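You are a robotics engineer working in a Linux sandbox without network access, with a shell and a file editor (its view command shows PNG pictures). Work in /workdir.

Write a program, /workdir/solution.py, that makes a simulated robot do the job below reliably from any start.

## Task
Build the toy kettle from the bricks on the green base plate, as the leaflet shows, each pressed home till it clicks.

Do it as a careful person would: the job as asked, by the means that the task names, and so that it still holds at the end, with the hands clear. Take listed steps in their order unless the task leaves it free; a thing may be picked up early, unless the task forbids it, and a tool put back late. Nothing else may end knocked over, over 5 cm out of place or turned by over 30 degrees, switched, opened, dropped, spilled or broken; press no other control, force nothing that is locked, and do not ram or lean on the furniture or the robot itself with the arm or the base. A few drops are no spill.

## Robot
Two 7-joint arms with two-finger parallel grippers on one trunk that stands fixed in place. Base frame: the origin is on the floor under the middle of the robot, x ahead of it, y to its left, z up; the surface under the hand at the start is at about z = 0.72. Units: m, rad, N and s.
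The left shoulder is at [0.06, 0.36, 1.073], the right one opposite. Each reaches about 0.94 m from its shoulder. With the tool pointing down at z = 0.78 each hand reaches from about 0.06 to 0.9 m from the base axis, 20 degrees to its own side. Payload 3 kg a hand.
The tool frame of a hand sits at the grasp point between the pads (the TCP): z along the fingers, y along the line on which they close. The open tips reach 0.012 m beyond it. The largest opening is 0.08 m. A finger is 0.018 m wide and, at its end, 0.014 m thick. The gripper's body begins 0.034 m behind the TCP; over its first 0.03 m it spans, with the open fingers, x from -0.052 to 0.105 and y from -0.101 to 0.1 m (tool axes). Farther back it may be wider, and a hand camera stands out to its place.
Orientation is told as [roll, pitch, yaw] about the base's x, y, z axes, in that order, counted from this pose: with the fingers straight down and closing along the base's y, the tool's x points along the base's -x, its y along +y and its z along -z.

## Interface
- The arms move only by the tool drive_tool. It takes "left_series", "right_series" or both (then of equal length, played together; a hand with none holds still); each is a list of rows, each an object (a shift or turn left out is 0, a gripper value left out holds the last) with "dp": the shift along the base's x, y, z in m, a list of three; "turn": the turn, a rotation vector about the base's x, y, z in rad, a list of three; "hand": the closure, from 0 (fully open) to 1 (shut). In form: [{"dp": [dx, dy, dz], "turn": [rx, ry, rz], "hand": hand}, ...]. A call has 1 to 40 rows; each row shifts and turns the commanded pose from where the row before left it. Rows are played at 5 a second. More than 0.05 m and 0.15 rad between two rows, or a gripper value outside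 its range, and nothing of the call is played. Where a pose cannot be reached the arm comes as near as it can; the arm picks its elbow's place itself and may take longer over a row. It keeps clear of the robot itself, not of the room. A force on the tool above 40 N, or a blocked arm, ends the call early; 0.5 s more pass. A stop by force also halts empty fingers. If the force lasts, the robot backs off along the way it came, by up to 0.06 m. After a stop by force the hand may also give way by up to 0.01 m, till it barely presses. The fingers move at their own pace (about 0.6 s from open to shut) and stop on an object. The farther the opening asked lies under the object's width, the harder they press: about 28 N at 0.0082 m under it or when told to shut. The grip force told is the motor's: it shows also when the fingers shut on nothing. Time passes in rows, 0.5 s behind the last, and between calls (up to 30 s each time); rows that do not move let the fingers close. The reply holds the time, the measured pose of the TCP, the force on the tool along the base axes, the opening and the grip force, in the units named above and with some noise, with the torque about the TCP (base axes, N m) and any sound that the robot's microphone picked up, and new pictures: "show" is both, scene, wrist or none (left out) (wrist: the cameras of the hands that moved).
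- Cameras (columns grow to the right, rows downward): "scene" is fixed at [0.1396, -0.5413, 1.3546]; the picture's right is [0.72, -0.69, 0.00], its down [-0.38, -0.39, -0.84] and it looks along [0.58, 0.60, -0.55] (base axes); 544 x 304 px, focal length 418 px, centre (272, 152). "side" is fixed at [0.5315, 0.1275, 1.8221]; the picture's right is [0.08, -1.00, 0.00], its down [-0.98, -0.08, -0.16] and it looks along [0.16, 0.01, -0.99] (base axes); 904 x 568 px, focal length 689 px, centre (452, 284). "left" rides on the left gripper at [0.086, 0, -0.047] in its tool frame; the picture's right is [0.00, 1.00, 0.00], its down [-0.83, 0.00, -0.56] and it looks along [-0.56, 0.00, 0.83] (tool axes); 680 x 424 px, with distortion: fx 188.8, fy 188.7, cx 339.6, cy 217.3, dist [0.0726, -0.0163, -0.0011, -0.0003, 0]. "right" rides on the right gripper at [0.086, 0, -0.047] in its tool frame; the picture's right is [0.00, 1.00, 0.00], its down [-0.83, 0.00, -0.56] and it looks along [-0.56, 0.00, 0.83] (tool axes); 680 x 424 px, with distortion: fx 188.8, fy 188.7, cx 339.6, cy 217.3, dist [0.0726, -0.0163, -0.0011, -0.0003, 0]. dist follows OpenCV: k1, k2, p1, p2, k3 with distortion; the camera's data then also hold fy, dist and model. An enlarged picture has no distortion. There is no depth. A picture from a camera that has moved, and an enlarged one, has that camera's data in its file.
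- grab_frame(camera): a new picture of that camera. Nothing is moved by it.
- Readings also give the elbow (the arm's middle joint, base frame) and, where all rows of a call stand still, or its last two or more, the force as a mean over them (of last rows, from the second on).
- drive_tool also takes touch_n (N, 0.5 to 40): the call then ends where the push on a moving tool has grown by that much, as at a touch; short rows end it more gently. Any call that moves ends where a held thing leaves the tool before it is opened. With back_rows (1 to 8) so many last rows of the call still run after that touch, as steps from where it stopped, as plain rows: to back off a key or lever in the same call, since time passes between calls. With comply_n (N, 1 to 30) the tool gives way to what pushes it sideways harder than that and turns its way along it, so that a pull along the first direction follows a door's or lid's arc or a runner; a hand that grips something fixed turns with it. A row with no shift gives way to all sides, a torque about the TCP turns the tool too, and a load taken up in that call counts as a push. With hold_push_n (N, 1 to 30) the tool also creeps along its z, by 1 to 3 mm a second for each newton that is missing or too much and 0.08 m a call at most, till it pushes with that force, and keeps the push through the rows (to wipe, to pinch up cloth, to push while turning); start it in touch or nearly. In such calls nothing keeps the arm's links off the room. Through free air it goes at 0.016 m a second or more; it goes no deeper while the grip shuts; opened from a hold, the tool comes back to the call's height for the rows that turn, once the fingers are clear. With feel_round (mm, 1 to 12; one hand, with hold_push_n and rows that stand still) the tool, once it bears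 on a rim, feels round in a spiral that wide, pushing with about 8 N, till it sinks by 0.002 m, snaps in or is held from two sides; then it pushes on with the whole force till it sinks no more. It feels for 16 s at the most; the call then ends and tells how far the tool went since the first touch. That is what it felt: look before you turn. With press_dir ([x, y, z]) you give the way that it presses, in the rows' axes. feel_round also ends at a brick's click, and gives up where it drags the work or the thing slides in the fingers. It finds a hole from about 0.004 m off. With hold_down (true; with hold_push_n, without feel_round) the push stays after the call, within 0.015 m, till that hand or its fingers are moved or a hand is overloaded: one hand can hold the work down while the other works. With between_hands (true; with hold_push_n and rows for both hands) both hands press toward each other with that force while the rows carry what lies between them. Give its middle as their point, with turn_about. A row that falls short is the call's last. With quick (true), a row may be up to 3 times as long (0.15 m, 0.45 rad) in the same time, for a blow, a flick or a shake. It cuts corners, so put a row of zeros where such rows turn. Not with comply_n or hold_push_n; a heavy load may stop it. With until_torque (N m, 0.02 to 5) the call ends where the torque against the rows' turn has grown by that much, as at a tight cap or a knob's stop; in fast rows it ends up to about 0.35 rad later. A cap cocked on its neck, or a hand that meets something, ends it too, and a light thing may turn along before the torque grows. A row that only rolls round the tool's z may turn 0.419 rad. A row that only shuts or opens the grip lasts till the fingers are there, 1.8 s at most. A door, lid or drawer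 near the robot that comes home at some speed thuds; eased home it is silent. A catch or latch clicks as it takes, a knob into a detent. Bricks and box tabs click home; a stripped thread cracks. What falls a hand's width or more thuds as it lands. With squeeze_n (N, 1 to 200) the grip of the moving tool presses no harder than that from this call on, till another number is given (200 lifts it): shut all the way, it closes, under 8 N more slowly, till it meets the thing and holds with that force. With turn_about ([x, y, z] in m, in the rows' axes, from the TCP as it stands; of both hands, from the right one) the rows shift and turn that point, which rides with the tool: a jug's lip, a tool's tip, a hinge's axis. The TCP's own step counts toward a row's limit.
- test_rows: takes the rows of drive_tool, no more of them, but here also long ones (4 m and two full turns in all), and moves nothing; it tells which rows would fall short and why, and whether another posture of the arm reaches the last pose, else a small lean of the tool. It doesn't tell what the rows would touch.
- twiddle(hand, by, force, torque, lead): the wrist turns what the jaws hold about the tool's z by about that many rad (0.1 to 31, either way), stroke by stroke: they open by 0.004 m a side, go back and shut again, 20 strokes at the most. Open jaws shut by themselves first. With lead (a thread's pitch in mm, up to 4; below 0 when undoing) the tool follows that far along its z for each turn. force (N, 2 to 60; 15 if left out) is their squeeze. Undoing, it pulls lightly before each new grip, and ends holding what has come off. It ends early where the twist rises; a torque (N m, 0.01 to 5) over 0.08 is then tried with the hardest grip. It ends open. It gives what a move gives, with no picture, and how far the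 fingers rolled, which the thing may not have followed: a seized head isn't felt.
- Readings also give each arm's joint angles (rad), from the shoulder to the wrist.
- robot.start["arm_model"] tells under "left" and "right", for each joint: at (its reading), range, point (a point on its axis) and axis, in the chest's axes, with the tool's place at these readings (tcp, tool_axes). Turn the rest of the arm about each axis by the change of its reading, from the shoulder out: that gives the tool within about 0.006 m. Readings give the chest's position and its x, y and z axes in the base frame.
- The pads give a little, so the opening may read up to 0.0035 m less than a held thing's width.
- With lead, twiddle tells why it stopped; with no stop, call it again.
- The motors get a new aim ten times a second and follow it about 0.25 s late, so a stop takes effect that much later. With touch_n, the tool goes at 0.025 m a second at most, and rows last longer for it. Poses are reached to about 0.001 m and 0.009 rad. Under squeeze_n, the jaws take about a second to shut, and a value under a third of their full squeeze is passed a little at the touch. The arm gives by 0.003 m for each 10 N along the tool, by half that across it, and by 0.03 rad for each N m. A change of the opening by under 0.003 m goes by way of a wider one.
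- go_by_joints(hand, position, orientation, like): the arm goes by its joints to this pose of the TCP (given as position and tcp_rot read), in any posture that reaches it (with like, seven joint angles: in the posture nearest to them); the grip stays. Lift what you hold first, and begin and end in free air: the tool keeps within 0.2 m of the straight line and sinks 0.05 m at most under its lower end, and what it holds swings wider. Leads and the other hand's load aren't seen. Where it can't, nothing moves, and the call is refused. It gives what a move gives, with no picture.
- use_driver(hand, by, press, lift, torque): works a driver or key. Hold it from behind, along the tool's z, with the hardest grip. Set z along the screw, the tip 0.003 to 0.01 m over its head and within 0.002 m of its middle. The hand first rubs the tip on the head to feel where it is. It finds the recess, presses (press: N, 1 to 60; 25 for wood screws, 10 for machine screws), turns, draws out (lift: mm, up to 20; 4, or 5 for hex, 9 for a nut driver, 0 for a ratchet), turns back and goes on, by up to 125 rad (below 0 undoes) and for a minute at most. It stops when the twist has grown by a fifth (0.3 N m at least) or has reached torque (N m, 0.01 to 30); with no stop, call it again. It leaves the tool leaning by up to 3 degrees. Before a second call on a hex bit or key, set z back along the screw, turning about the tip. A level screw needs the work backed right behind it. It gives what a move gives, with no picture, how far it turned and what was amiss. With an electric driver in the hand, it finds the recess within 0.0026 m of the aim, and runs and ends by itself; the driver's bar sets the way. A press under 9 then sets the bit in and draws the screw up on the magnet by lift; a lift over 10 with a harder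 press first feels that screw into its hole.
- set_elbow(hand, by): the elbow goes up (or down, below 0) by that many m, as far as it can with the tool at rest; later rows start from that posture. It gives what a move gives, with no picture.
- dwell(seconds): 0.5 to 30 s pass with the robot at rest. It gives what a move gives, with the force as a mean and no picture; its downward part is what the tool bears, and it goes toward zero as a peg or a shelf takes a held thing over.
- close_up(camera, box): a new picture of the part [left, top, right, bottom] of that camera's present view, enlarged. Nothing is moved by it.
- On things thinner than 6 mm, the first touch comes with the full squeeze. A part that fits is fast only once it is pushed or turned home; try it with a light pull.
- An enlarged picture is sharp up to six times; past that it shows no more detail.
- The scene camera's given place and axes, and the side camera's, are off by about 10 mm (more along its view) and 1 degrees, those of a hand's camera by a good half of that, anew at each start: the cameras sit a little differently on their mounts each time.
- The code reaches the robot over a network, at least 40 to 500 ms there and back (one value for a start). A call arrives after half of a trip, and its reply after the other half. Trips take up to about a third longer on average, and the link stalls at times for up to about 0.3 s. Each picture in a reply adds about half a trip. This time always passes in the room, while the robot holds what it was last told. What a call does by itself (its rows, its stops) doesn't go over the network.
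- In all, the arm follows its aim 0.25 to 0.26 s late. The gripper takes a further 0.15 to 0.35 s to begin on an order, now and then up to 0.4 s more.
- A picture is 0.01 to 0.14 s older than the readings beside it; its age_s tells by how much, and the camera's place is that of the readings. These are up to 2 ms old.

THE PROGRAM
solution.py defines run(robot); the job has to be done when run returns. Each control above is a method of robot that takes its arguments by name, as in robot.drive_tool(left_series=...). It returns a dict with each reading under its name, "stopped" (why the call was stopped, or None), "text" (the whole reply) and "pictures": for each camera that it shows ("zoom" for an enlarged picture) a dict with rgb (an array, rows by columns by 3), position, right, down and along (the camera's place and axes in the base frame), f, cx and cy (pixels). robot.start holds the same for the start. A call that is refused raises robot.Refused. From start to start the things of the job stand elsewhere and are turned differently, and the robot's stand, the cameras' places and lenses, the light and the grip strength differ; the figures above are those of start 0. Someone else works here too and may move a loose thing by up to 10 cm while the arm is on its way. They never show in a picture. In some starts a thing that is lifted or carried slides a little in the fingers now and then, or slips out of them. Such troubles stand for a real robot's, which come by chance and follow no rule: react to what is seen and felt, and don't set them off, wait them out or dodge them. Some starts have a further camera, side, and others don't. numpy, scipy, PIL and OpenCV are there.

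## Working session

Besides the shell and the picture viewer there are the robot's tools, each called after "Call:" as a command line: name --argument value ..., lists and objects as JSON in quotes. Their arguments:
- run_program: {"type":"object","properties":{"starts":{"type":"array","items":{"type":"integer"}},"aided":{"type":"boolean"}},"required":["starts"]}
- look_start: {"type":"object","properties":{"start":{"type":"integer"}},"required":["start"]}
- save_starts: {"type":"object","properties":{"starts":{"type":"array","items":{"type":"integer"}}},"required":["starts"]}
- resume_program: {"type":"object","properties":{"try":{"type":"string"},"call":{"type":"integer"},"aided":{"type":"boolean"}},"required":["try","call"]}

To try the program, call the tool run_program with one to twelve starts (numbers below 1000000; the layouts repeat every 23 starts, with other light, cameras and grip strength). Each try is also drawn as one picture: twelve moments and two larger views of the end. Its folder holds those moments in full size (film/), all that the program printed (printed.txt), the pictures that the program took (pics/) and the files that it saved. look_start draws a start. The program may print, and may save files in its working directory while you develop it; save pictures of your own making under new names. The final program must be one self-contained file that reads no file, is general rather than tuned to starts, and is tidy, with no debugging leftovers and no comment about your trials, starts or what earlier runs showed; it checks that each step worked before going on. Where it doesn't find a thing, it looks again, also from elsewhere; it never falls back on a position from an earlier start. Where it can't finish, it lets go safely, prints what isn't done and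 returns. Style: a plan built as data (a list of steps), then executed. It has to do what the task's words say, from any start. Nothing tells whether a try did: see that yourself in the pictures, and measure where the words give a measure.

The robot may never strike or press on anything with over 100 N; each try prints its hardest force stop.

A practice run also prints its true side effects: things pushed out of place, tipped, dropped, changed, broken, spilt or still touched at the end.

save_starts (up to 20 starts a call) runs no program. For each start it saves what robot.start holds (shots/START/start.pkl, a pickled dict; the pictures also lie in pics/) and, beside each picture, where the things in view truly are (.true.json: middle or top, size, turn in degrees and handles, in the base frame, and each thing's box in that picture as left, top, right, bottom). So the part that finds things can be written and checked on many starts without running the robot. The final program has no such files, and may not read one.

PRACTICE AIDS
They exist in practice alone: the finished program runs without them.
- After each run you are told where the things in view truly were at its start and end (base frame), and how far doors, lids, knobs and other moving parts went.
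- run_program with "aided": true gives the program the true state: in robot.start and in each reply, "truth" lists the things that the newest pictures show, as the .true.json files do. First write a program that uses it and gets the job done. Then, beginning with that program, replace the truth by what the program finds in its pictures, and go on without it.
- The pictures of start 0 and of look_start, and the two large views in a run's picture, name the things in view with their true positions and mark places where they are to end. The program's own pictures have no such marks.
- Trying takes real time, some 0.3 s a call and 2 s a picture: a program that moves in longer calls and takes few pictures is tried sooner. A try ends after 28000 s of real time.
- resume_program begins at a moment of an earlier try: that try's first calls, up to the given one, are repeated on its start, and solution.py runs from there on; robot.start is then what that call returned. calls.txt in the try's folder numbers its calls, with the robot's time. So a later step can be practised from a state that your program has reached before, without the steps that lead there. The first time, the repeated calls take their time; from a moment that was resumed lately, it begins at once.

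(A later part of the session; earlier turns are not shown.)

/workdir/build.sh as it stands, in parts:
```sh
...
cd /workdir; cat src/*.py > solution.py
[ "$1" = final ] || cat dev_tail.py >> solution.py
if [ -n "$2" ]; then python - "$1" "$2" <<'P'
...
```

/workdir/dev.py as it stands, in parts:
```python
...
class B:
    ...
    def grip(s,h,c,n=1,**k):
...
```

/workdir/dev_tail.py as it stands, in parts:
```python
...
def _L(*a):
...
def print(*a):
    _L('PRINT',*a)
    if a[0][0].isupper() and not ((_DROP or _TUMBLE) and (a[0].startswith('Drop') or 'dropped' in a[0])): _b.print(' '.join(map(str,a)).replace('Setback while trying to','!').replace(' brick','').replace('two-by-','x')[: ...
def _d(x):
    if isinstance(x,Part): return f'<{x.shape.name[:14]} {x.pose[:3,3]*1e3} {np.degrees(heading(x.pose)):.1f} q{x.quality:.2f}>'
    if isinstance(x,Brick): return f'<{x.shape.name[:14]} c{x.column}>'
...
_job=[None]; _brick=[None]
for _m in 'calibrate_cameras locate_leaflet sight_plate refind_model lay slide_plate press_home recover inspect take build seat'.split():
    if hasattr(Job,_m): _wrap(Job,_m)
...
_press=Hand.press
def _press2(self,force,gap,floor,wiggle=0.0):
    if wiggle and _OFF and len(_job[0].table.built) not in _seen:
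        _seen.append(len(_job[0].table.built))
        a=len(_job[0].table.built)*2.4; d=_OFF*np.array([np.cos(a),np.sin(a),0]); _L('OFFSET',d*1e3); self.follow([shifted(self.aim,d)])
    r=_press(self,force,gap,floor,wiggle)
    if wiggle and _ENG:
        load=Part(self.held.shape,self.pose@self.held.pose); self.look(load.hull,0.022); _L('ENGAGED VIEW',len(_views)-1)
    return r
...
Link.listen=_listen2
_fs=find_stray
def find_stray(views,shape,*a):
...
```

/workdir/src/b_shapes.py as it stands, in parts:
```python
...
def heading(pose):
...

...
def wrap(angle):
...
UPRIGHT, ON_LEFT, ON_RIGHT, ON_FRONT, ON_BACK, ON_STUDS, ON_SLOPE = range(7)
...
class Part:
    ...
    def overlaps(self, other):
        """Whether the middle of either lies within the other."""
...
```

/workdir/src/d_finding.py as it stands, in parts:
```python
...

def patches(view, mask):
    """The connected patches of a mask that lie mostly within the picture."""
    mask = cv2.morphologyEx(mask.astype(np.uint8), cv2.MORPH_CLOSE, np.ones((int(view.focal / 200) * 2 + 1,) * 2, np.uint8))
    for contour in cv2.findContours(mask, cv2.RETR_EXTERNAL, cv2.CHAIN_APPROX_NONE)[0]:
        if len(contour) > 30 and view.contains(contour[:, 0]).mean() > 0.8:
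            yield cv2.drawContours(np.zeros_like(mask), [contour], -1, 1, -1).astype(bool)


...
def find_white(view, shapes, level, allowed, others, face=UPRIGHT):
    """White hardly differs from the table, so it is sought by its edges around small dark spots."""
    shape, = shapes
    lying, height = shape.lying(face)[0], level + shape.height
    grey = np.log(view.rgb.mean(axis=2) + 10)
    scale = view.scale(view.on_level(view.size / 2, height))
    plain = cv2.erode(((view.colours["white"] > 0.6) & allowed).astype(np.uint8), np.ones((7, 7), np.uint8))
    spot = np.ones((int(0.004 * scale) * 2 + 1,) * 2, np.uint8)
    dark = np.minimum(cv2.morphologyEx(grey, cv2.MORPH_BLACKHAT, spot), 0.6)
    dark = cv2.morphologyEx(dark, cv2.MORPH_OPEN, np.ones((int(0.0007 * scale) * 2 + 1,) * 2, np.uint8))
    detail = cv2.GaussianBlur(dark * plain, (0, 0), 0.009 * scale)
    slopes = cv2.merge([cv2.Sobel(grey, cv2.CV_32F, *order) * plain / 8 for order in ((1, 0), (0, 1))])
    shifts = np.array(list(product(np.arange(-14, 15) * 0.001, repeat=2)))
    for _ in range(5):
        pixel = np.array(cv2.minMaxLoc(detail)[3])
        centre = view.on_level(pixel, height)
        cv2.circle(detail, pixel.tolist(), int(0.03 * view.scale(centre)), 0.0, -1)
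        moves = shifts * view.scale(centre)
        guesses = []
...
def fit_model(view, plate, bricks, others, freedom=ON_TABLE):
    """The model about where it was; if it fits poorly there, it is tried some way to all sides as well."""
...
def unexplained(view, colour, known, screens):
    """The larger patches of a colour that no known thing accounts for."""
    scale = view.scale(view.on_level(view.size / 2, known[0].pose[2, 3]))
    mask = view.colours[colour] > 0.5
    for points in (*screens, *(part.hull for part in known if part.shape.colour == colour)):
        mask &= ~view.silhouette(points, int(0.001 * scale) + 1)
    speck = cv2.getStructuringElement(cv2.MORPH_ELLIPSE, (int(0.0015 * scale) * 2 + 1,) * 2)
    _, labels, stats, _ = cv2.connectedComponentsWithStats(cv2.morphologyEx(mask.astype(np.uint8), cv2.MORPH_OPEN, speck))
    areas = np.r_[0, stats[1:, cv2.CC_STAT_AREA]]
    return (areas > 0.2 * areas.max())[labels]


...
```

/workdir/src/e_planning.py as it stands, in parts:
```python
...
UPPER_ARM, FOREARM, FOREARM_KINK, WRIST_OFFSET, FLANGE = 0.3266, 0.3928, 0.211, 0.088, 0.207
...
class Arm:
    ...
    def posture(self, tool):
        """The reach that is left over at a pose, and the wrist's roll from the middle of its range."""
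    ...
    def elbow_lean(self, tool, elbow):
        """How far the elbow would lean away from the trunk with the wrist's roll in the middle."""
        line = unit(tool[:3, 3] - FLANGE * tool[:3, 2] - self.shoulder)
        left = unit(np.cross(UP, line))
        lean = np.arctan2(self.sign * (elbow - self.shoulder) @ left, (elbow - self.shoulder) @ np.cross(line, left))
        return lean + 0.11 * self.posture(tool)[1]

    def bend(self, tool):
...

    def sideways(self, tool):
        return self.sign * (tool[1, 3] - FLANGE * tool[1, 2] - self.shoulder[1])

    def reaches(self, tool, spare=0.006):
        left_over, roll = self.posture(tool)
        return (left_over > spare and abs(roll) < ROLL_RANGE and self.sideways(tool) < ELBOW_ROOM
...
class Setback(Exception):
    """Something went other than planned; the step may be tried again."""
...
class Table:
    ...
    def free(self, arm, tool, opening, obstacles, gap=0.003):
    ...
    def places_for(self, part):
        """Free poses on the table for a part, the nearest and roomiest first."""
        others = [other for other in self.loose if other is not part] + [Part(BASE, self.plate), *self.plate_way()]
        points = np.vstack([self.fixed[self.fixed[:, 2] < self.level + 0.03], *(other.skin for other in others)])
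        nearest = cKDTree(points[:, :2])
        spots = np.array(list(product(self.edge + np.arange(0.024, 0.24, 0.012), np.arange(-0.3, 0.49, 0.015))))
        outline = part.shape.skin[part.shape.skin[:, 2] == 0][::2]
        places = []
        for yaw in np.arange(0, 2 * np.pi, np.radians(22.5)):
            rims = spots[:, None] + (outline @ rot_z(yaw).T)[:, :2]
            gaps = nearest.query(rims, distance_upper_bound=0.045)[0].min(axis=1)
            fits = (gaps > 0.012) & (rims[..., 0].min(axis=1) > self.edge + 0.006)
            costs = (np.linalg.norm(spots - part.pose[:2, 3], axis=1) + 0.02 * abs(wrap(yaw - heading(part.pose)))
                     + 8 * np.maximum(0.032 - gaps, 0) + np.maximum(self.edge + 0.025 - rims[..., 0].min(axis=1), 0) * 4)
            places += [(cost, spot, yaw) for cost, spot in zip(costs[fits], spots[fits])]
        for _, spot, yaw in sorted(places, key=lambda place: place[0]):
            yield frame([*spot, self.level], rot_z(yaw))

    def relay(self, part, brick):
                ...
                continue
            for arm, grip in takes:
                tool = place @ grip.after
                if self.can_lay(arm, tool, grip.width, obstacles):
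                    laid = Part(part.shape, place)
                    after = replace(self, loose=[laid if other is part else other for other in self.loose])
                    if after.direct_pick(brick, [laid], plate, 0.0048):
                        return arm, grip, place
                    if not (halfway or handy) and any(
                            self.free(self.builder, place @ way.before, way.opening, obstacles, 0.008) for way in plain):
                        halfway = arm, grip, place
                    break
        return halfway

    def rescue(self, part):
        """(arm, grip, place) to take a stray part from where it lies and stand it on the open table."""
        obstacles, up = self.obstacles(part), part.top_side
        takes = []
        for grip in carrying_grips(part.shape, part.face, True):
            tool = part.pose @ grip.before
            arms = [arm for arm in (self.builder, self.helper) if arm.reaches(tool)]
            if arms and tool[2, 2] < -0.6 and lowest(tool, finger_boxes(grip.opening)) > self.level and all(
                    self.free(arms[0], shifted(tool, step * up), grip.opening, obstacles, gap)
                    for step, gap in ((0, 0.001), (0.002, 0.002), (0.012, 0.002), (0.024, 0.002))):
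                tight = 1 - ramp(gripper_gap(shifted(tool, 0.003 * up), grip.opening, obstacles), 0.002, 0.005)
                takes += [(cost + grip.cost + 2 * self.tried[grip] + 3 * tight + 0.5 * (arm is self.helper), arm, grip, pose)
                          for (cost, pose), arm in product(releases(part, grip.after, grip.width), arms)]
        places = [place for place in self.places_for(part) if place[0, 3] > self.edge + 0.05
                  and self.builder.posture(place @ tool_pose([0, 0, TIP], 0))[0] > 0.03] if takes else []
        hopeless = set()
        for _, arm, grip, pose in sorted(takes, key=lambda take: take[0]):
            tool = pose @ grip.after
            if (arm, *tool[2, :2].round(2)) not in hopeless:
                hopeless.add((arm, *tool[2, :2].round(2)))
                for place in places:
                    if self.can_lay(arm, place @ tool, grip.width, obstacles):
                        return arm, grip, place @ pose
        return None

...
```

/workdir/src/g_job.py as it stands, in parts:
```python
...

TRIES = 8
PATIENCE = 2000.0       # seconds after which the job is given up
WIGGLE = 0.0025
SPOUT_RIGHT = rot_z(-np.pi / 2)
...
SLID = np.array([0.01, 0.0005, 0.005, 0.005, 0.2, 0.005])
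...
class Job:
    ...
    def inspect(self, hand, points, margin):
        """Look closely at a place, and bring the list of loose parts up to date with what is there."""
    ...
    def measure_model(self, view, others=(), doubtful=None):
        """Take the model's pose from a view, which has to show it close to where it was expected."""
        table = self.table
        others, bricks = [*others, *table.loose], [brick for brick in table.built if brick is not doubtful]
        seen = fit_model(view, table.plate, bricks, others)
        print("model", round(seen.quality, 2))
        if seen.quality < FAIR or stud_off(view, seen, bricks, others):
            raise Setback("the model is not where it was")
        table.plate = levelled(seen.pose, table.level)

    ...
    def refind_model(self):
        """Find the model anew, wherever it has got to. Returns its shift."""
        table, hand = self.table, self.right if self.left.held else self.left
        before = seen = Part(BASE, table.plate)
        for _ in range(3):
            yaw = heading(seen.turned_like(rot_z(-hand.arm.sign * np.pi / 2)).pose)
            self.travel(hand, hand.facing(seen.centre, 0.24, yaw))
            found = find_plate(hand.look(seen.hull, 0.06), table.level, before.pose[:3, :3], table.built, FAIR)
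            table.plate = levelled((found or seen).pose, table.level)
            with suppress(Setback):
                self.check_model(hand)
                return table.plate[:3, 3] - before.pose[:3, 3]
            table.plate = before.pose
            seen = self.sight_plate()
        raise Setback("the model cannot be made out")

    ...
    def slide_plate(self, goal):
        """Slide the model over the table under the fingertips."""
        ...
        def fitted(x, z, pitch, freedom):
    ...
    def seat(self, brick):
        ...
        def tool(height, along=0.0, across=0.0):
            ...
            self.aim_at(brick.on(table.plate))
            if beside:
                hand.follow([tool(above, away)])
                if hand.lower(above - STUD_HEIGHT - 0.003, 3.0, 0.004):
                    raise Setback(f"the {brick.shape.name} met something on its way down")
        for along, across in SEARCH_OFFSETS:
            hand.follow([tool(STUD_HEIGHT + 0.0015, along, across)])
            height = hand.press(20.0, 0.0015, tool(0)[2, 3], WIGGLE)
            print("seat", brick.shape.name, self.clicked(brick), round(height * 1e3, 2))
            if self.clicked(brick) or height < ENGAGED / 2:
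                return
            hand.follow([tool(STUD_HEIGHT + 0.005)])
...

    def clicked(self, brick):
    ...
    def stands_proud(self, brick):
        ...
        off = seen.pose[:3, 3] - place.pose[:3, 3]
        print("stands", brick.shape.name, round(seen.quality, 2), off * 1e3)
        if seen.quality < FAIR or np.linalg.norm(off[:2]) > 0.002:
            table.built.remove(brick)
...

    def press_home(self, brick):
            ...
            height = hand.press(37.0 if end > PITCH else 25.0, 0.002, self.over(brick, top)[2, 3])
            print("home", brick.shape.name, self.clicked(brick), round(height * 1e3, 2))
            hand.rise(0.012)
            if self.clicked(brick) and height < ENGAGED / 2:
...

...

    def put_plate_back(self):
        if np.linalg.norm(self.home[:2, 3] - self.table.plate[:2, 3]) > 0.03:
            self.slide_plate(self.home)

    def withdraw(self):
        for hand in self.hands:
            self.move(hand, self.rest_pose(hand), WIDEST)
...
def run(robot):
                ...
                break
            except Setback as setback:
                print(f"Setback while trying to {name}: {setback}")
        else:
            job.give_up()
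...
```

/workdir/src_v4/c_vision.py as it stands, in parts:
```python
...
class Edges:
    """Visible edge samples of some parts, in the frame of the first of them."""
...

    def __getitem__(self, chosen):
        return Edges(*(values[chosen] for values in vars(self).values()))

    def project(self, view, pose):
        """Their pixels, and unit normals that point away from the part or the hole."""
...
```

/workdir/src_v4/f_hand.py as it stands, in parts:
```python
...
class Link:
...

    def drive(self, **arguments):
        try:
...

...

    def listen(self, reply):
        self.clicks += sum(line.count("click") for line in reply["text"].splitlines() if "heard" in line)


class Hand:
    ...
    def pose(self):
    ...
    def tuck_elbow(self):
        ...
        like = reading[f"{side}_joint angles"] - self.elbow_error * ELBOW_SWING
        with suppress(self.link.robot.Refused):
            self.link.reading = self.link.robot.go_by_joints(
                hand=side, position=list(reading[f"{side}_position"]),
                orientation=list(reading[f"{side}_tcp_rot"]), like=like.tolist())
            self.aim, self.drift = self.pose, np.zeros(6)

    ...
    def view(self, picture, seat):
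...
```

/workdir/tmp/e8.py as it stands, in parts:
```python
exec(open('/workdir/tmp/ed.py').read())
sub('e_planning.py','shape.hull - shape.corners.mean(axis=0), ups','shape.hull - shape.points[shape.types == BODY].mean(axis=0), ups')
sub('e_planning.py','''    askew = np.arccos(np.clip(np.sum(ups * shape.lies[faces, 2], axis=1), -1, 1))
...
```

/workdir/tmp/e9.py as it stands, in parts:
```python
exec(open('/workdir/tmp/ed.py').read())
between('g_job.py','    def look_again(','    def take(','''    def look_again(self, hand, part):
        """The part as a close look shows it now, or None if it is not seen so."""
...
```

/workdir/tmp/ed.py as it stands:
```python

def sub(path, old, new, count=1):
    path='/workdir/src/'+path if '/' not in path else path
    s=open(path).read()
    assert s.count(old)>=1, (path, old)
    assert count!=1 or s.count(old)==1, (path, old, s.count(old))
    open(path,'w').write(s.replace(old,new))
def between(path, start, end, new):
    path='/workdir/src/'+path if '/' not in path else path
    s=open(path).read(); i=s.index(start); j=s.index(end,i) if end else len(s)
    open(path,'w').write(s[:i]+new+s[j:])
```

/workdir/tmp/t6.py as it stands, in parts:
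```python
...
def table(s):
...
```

```bash
cd /workdir && python - <<'E'
exec(open('tmp/ed.py').read())
sub('e_planning.py','''        """How far the elbow would lean away from the trunk with the wrist's roll in the middle."""''',
'''        """How far the elbow would lean away from the trunk with the tool upright and its roll in the middle."""''')
sub('e_planning.py','''        return lean + 0.11 * self.posture(tool)[1]
''','''        return lean + 0.11 * self.posture(tool)[1] + 0.7 * self.sign * tool[:3, 2] @ left
''')
sub('e_planning.py','''    def sideways(self, tool):
        return self.sign * (tool[1, 3] - FLANGE * tool[1, 2] - self.shoulder[1])
''','''    def sideways(self, tool):
        """How far the wrist is out beyond the shoulder; a steep outward tilt swings the elbow out further."""
        tilt = -self.sign * tool[1, 2]
        return self.sign * (tool[1, 3] - self.shoulder[1]) + FLANGE * tilt + 0.45 * max(tilt - 0.3, 0.0)
''')
sub('e_planning.py','''        hopeless = set()
''','''        places.sort(key=lambda place: part.face != UPRIGHT and abs(place[1, 3]) > 0.26)
        hopeless = set()
''')
E
./build.sh; cat tmp/t6.py | head -60; cat tmp/t24.py
```

```text
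exec(open('/workdir/tmp/vis.py').read())
D=load()
def table(s):
    tr=truth(s,D.get(s)); T=[true_part(t) for t in tr if 'leaflet' not in t['name'] and shape_of(t['name'])]
    t=Table(Arm('left',np.array([.06,.36,1.073])),Arm('right',np.array([.06,-.36,1.073])),edge=0.58)
    t.plate=[p for p in T if p.shape is BASE][0].turned_like(SPOUT_RIGHT).pose; t.loose=[p for p in T if p.shape is not BASE]
    l=[x for x in tr if 'leaflet' in x['name']]
    L=frame([*l[0]['centre'][:2],0.72],rot_z(np.radians(l[0]['yaw'])))@frame([0,-.0995,0]) if l else frame([.93,.05,.72],rot_z(-np.pi/2))
    t.leaflet=L; t.fixed=leaflet_points(L); return t
def gdesc(g):
    sw,y=swing_and_yaw(g.before); return f"c{g.cost:.1f}" if g.cost else ''
if __name__=='__main__':
  for s in [int(a) for a in sys.argv[1:]] or range(23):
    t=table(s); t0=time.time(); msg=[]
    for b in KETTLE:
        for _ in range(14):
            plan=next(((p,r) for p,br in t.awkward() for r in [t.relay(p,br)] if r),None)
            if not plan: break
            p,(arm,g,place)=plan
            msg.append(f"{arm.side[0].upper()}:{p.shape.name.split()[0][0]}{p.shape.name.split()[1][-5:]}{gdesc(g)}"); p.pose=place
        w=t.working_place(); d=np.linalg.norm(w-t.plate)
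        if d>0: msg.append(f'drag{d*1e3:.0f}'+('!!' if min(footprint_gap(p,t.plate_way()) for p in t.loose)<0.004 else '')); t.plate=w
        pk=t.direct_pick(b,t.loose,t.plate)
        if not pk: msg.append('FAIL '+b.shape.name); break
        t.loose.remove(pk[0]); t.built.append(b); msg.append('.' if pk[1].cost==0 else '*')
    print(s,f'{time.time()-t0:.0f}s',' '.join(msg).replace('. ','.'))
exec(open('/workdir/tmp/t6.py').read().split("if __name__")[0])
rng=np.random.default_rng(int(sys.argv[1]))
def settle(p):
    up=p.pose[2,:3].copy(); arms=p.shape.hull-p.shape.corners.mean(axis=0)
    for _ in range(300):
        low=arms[np.argmin(arms@up)]; up=unit(up+0.01*unit(low-(low@up)*up))
    return int(np.argmax(p.shape.lies[:,2]@up))
for shape in LOOSE_SHAPES:
  for face in range(1,len(shape.lies)):
    if face in(2,4) and not shape.sloped: continue
    t=table(int(rng.integers(23))); t.plate=t.working_place(); k=[b.shape for b in KETTLE].index(shape)
    for b in KETTLE[:k+1]: t.loose.remove(next(p for p in t.loose if p.shape is b.shape))
    t.built=KETTLE[:k]; t.loose=[p for p in t.loose if footprint_gap(p,t.model)>0.01]
    while True:
        p=Part(shape,frame([*(t.plate[:2,3]+rng.uniform(-.15,.15,2)),0.72],rot_z(rng.uniform(0,7)))@shape.lying(face)[0],stray=True)
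        if footprint_gap(p,t.model+t.loose)>0.01 and p.centre[0]>0.61: break
    msg=[]
    for step in range(4):
        t.loose.append(p); t0=time.time(); r=t.rescue(p); t.loose.remove(p)
        if not r: msg.append(f'NONE {p.centre}'); break
        arm,g,place=r; q=Part(shape,place,stray=True); f=settle(q)
        pit=lambda T:round(np.degrees(np.arctan2(T[2,0],-T[2,2])))
        msg.append(f'{arm.side[0]} {pit(p.pose@g.before)}>{pit(place@g.after)} tilt{np.degrees(np.arccos(place[2,2])):.0f} drop{(q.hull[:,2].min()-.72)*1e3:.0f} ->{f} ({time.time()-t0:.0f}s)')
        if f==0: break
        R=shape.lies[f]; ax=np.cross(place[:3,:3]@R[2],UP); turned=rot(unit(ax)*np.arccos(np.clip((place[:3,:3]@R[2])[2],-1,1)))@place[:3,:3]
        p=Part(shape,frame([*q.centre[:2],.72],turned@R.T)@shape.lying(f)[0],stray=True)
    print(shape.name[:14],face,' | '.join(msg))
```

```bash
cd /workdir && nproc; (timeout 550 python tmp/t6.py > tmp/o1.txt 2>&1 &) ; timeout 550 python tmp/t24.py 3 > tmp/o2.txt 2>&1; sleep 20; cut -c1-170 tmp/o1.txt; cat tmp/o2.txt
```

```text
2
0 2s R:barch R:yy-two R:ry-six L:rlopedc1.0 R:wy-twoc1.0 ...........
1 1s R:ry-six R:yy-two R:wy-two R:barchc3.9 L:rlopedc5.0 ...........
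2 2s L:barch R:wy-two R:ry-sixc3.3 L:rlopedc2.7 L:rlopedc7.6 drag52 ...........
3 2s R:ry-six R:barch L:rloped R:wy-twoc1.0 L:rlopedc2.7 L:rlopedc3.9 drag68 ...........
4 2s R:ry-six L:by-twoc0.3 R:wy-two R:barchc3.0 L:rlopedc3.7 L:rlopedc5.3 ...........
5 2s R:ry-six L:barch R:wy-twoc0.9 L:rlopedc1.0 L:rlopedc6.9 drag64 * ..........
6 2s L:by-two L:rlopedc0.9 R:wy-two R:ry-six L:rlopedc3.0 L:rlopedc4.3 drag72 ...........
7 1s R:barch R:ry-six R:wy-twoc1.0 L:rlopedc0.9 ...........
8 2s L:barch R:ry-sixc0.4 L:rloped L:rloped R:wy-twoc3.7 L:rlopedc6.0 drag52 ...........
9 2s R:yy-two L:yy-two R:barch R:ry-six R:wy-two drag32 ...........
10 1s R:ry-six R:wy-two L:rlopedc0.9 L:rlopedc3.0 drag76 ...........
11 2s R:yy-two R:barch R:ry-six R:wy-twoc1.7 L:rlopedc5.7 drag52 ...........
12 3s R:ry-six R:yy-two L:barch L:rloped R:wy-twoc1.0 L:barch L:reightc6.0 L:rlopedc2.0 drag60 ...........
13 1s R:barch R:ry-sixc0.7 R:wy-twoc4.7 L:rlopedc4.3 ......* ....
14 1s R:ry-six R:barch R:wy-two L:rlopedc3.0 ...........
15 1s R:barch R:ry-six L:rlopedc2.7 R:wy-twoc3.7 L:rlopedc5.0 drag32 ...........
16 1s R:ry-six R:barch R:wy-twoc1.0 L:rlopedc2.3 ...........
17 2s R:ry-six L:by-two R:barch R:wy-two L:rlopedc3.3 drag32 ...........
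18 1s R:yy-two R:wy-two R:ry-six L:rlopedc1.9 L:rlopedc5.3 ...........
19 1s R:ry-six R:barch R:wy-twoc2.3 L:rlopedc5.9 drag52 ...........
20 2s L:barch R:yy-two R:wy-two R:ry-six L:rlopedc3.6 L:rlopedc7.6 drag36 ...........
21 2s L:rlopedc0.9 R:barch R:ry-six L:rlopedc2.3 R:wy-twoc1.7 drag28 ...........
22 1s R:yy-two R:barch R:ry-six L:rlopedc0.9 R:wy-twoc1.7 L:rlopedc11.3 ...........
/workdir/tmp/t24.py:23: RuntimeWarning: invalid value encountered in arccos
  msg.append(f'{arm.side[0]} {pit(p.pose@g.before)}>{pit(place@g.after)} tilt{np.degrees(np.arccos(place[2,2])):.0f} drop{(q.hull[:,2].min()-.72)*1e3:.0f} ->{f} ({time.time()-t0:.0f}s)')
red two-by-six 1 l -20>68 tilt90 drop0 ->4 (4s) | l -26>44 tilt20 drop0 ->0 (1s)
red two-by-six 3 l -46>44 tiltnan drop4 ->0 (1s)
red two-by-six 5 l -26>74 tilt80 drop2 ->3 (4s) | l -46>44 tiltnan drop4 ->0 (1s)
red two-by-eig 1 l -13>76 tilt94 drop0 ->4 (1s) | l -46>44 tiltnan drop4 ->0 (1s)
red two-by-eig 3 l 0>44 tilt46 drop0 ->0 (1s)
red two-by-eig 5 l -26>72 tilt82 drop0 ->3 (4s) | l -46>44 tiltnan drop4 ->0 (1s)
white two-by-t 1 r -13>44 tilt35 drop0 ->0 (2s)
white two-by-t 3 r -20>44 tilt26 drop0 ->0 (3s)
white two-by-t 5 l -26>50 tilt104 drop2 ->4 (10s) | l 0>50 tilt40 drop3 ->0 (9s)
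red sloped bri 1 l 36>-20 tilt34 drop0 ->0 (1s)
red sloped bri 2 NONE [0.9  0.1  0.74]
red sloped bri 3 l -20>-20 tilt90 drop0 ->6 (3s) | l -20>74 tilt45 drop19 ->0 (4s)
red sloped bri 4 l 20>70 tilt40 drop20 ->0 (2s)
red sloped bri 5 l -26>46 tilt108 drop0 ->4 (5s) | l 28>-22 tilt40 drop0 ->0 (7s)
red sloped bri 6 l -26>68 tilt45 drop13 ->0 (3s)
yellow two-by- 1 l -20>44 tilt26 drop3 ->0 (6s)
yellow two-by- 3 l -20>44 tilt26 drop3 ->0 (4s)
yellow two-by- 5 NONE [0.91 0.01 0.73]
blue one-by-tw 1 l 0>46 tilt44 drop0 ->0 (3s)
blue one-by-tw 3 r 36>-34 tilt21 drop14 ->0 (2s)
blue one-by-tw 5 l -20>44 tilt116 drop1 ->4 (5s) | l 0>70 tilt20 drop28 ->0 (6s)
blue arch bric 1 r -26>44 tilt20 drop0 ->0 (1s)
blue arch bric 3 l 36>-20 tilt34 drop0 ->0 (1s)
blue arch bric 5 l -26>64 tilt90 drop6 ->4 (5s) | l -12>44 tilt34 drop0 ->0 (2s)
```

```bash
cd /workdir && python - <<'E'
exec(open('tmp/ed.py').read())
sub('g_job.py','''        print("model", round(seen.quality, 2))\n''','')
sub('g_job.py','''            print("seat", brick.shape.name, self.clicked(brick), round(height * 1e3, 2))\n''','')
sub('g_job.py','''        print("stands", brick.shape.name, round(seen.quality, 2), off * 1e3)\n''','')
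sub('g_job.py','''            print("home", brick.shape.name, self.clicked(brick), round(height * 1e3, 2))\n''','')
E
awk 'length>120 {print FILENAME":"FNR": "$0}' src/*.py; cat src/*.py > /tmp/all.py; python -m pyflakes /tmp/all.py 2>&1 | head; python - <<'E'
import ast,re,collections
s=open('/tmp/all.py').read(); t=ast.parse(s)
words=collections.Counter(re.findall(r'[A-Za-z_]\w*',s))
names=set()
for n in ast.walk(t):
    if isinstance(n,(ast.FunctionDef,ast.ClassDef)): names.add(n.name)
    if isinstance(n,ast.Name) and isinstance(n.ctx,ast.Store): names.add(n.id)
    if isinstance(n,ast.Attribute) and isinstance(n.ctx,ast.Store): names.add(n.attr)
    if isinstance(n,ast.alias): names.add(n.asname or n.name)
print([n for n in names if words[n]<2])
for f in ast.walk(t):
    if isinstance(f,ast.FunctionDef):
        loads={n.id for n in ast.walk(f) if isinstance(n,ast.Name) and isinstance(n.ctx,ast.Load)}
        st={n.id for n in ast.walk(f) if isinstance(n,ast.Name) and isinstance(n.ctx,ast.Store)}|{a.arg for a in f.args.args}
        u=st-loads-{'_','self'}
        if u: print(f.name,u)
E
```

```text
src/d_finding.py:8:     mask = cv2.morphologyEx(mask.astype(np.uint8), cv2.MORPH_CLOSE, np.ones((int(view.focal / 200) * 2 + 1,) * 2, np.uint8))
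src/d_finding.py:169:     _, labels, stats, _ = cv2.connectedComponentsWithStats(cv2.morphologyEx(mask.astype(np.uint8), cv2.MORPH_OPEN, speck))
src/e_planning.py:335:                      + 8 * np.maximum(0.032 - gaps, 0) + np.maximum(self.edge + 0.025 - rims[..., 0].min(axis=1), 0) * 4)
src/e_planning.py:367:                             self.free(self.builder, place @ way.before, way.opening, obstacles, 0.008) for way in plain):
src/e_planning.py:383:                 takes += [(cost + grip.cost + 2 * self.tried[grip] + 3 * tight + 0.5 * (arm is self.helper), arm, grip, pose)
src/g_job.py:14: SEARCH_OFFSETS = np.array([(0, 0), (0, 0), (1, 0), (-1, 0), (0, 1), (0, -1), (1, 1), (-1, -1), (1, -1), (-1, 1)]) * 0.0008
src/g_job.py:228:         found = [seen for seen in self.inspect(hand, part.hull, 0.035) if seen.shape is part.shape and seen.overlaps(part)]
src/g_job.py:338:             slid += [fitted(*slide, SLID) for slide in product(np.arange(-3, 4) * 0.004, (0, 0.004, 0.008), (-0.2, 0, 0.2))]
python3.13: No module named pyflakes
['ON_LEFT', 'run', 'ON_RIGHT', 'ON_BACK', 'ON_FRONT', '__getitem__']
```

```bash
cd /workdir && python - <<'E'
exec(open('tmp/ed.py').read())
sub('c_vision.py','''    def __getitem__(self, chosen):
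        return Edges(*(values[chosen] for values in vars(self).values()))

''','')
sub('d_finding.py','''def patches(view, mask):
    """The connected patches of a mask that lie mostly within the picture."""
    mask = cv2.morphologyEx(mask.astype(np.uint8), cv2.MORPH_CLOSE, np.ones((int(view.focal / 200) * 2 + 1,) * 2, np.uint8))
''','''def square(radius):
    return np.ones((int(radius) * 2 + 1,) * 2, np.uint8)


def patches(view, mask):
    """The connected patches of a mask that lie mostly within the picture."""
    mask = cv2.morphologyEx(mask.astype(np.uint8), cv2.MORPH_CLOSE, square(view.focal / 200))
''')
sub('d_finding.py','''    plain = cv2.erode(((view.colours["white"] > 0.6) & allowed).astype(np.uint8), np.ones((7, 7), np.uint8))
    spot = np.ones((int(0.004 * scale) * 2 + 1,) * 2, np.uint8)
    dark = np.minimum(cv2.morphologyEx(grey, cv2.MORPH_BLACKHAT, spot), 0.6)
    dark = cv2.morphologyEx(dark, cv2.MORPH_OPEN, np.ones((int(0.0007 * scale) * 2 + 1,) * 2, np.uint8))
''','''    plain = cv2.erode(((view.colours["white"] > 0.6) & allowed).astype(np.uint8), square(3))
    dark = np.minimum(cv2.morphologyEx(grey, cv2.MORPH_BLACKHAT, square(0.004 * scale)), 0.6)
    dark = cv2.morphologyEx(dark, cv2.MORPH_OPEN, square(0.0007 * scale))
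''')
sub('d_finding.py','''    speck = cv2.getStructuringElement(cv2.MORPH_ELLIPSE, (int(0.0015 * scale) * 2 + 1,) * 2)
    _, labels, stats, _ = cv2.connectedComponentsWithStats(cv2.morphologyEx(mask.astype(np.uint8), cv2.MORPH_OPEN, speck))
''','''    speck = cv2.getStructuringElement(cv2.MORPH_ELLIPSE, square(0.0015 * scale).shape)
    mask = cv2.morphologyEx(mask.astype(np.uint8), cv2.MORPH_OPEN, speck)
    _, labels, stats, _ = cv2.connectedComponentsWithStats(mask)
''')
sub('e_planning.py','''            fits = (gaps > 0.012) & (rims[..., 0].min(axis=1) > self.edge + 0.006)
            costs = (np.linalg.norm(spots - part.pose[:2, 3], axis=1) + 0.02 * abs(wrap(yaw - heading(part.pose)))
                     + 8 * np.maximum(0.032 - gaps, 0) + np.maximum(self.edge + 0.025 - rims[..., 0].min(axis=1), 0) * 4)
''','''            from_edge = rims[..., 0].min(axis=1) - self.edge
            fits = (gaps > 0.012) & (from_edge > 0.006)
            costs = (np.linalg.norm(spots - part.pose[:2, 3], axis=1) + 0.02 * abs(wrap(yaw - heading(part.pose)))
                     + 8 * np.maximum(0.032 - gaps, 0) + 4 * np.maximum(0.025 - from_edge, 0))
''')
sub('e_planning.py','''                    if not (halfway or handy) and any(
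                            self.free(self.builder, place @ way.before, way.opening, obstacles, 0.008) for way in plain):
                        halfway = arm, grip, place
''','''                    retakes = (self.free(self.builder, place @ way.before, way.opening, obstacles, 0.008)
                               for way in plain)
                    if not (halfway or handy) and any(retakes):
                        halfway = arm, grip, place
''')
sub('e_planning.py','''                takes += [(cost + grip.cost + 2 * self.tried[grip] + 3 * tight + 0.5 * (arm is self.helper), arm, grip, pose)
''','''                effort = grip.cost + 2 * self.tried[grip] + 3 * tight
                takes += [(effort + cost + 0.5 * (arm is self.helper), arm, grip, pose)
''')
sub('g_job.py','''SEARCH_OFFSETS = np.array([(0, 0), (0, 0), (1, 0), (-1, 0), (0, 1), (0, -1), (1, 1), (-1, -1), (1, -1), (-1, 1)]) * 0.0008
''','''SEARCH_OFFSETS = 0.0008 * np.array([(0, 0), (0, 0), (1, 0), (-1, 0), (0, 1), (0, -1),
                                    (1, 1), (-1, -1), (1, -1), (-1, 1)])
''')
sub('g_job.py','''        found = [seen for seen in self.inspect(hand, part.hull, 0.035) if seen.shape is part.shape and seen.overlaps(part)]
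        if found or (part.stray and part in table.loose):
            return found[0] if found else part
''','''        for seen in self.inspect(hand, part.hull, 0.035):
            if seen.shape is part.shape and seen.overlaps(part):
                return seen
        if part.stray and part in table.loose:
            return part
''')
sub('g_job.py','''            slid += [fitted(*slide, SLID) for slide in product(np.arange(-3, 4) * 0.004, (0, 0.004, 0.008), (-0.2, 0, 0.2))]
''','''            slides = product(np.arange(-3, 4) * 0.004, (0, 0.004, 0.008), (-0.2, 0, 0.2))
            slid += [fitted(*slide, SLID) for slide in slides]
''')
sub('g_job.py','''    def put_plate_back(self):
        if np.linalg.norm(self.home[:2, 3] - self.table.plate[:2, 3]) > 0.03:
            self.slide_plate(self.home)
''','''    def put_plate_back(self):
        if np.linalg.norm(self.home[:2, 3] - self.table.plate[:2, 3]) > 0.03:
            self.slide_plate(self.home)
        if np.linalg.norm(self.home[:2, 3] - self.table.plate[:2, 3]) > 0.04:
            raise Setback("the model does not slide back")
''')
s=open('dev_tail.py').read()
s=s.replace("'calibrate_cameras locate_leaflet","'stands_proud calibrate_cameras locate_leaflet")
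s=s.replace("    r=_press(self,force,gap,floor,wiggle)\n","    r=_press(self,force,gap,floor,wiggle); _L('PRINT','seat' if wiggle else 'home',self.link.clicks,round(r*1e3,2))\n")
s=s.replace("_fs=find_stray","_fm=fit_model\ndef fit_model(*a,**k):\n    r=_fm(*a,**k); _L('PRINT model',round(r.quality,2)); return r\n_fs=find_stray")
open('dev_tail.py','w').write(s)
E
./build.sh; awk 'length>120 {print FILENAME":"FNR}' src/*.py; grep -n "print(" src/*.py
```

```text
src/g_job.py:534:                print(f"Setback while trying to {name}: {setback}")
src/g_job.py:537:            print("Not done:", "; ".join(name for name, _, _ in PLAN[number:]))
src/g_job.py:539:    print("The kettle is built.")
```

```bash
cd /workdir && python - <<'E'
exec(open('tmp/ed.py').read())
between('f_hand.py','    def drive(self, **arguments):','    def listen(self, reply):','''    def call(self, control, **arguments):
        try:
            reply = control(**arguments)
        except self.robot.Refused as refusal:
            raise Setback(f"the robot refused: {refusal}") from refusal
        self.listen(reply)
        return reply

    def drive(self, **arguments):
        self.reading = self.call(self.robot.drive_tool, **arguments)
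        return self.reading

    def go_by_joints(self, **arguments):
        self.reading = self.call(self.robot.go_by_joints, **arguments)

    def enlarge(self, camera, box):
        return self.call(self.robot.close_up, camera=camera, box=box)["pictures"]["zoom"]

''')
sub('f_hand.py','''        with suppress(self.link.robot.Refused):
            self.link.reading = self.link.robot.go_by_joints(
                hand=side, position=list(reading[f"{side}_position"]),
                orientation=list(reading[f"{side}_tcp_rot"]), like=like.tolist())
''','''        with suppress(Setback):
            self.link.go_by_joints(hand=side, position=list(reading[f"{side}_position"]),
                                   orientation=list(reading[f"{side}_tcp_rot"]), like=like.tolist())
''')
sub('g_job.py','''TRIES = 8
''','''TRIES = 8
TROUBLES = (Setback, ValueError, IndexError, cv2.error)     # a fit may also break down on a useless picture
''')
sub('g_job.py','''            except Setback as setback:
                print(f"Setback while trying to {name}: {setback}")
''','''            except TROUBLES as trouble:
                print(f"Setback while trying to {name}: {trouble}")
''')
sub('g_job.py','''            with suppress(Setback):
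                action()
        for hand in self.hands:
            with suppress(Setback):
''','''            with suppress(*TROUBLES):
                action()
        for hand in self.hands:
            with suppress(*TROUBLES):
''')
s=open('dev_tail.py').read()
s=s.replace("    _L('PRINT',*a)\n","    _L('PRINT',*a)\n    import sys\n    if sys.exc_info()[0] not in (None,Setback): _L('Error',_tb.format_exc()); _b.print('Error',_tb.format_exc()[-500:])\n")
open('dev_tail.py','w').write(s)
E
./build.sh; cp -r src src_v5
```

```text
(no output)
```

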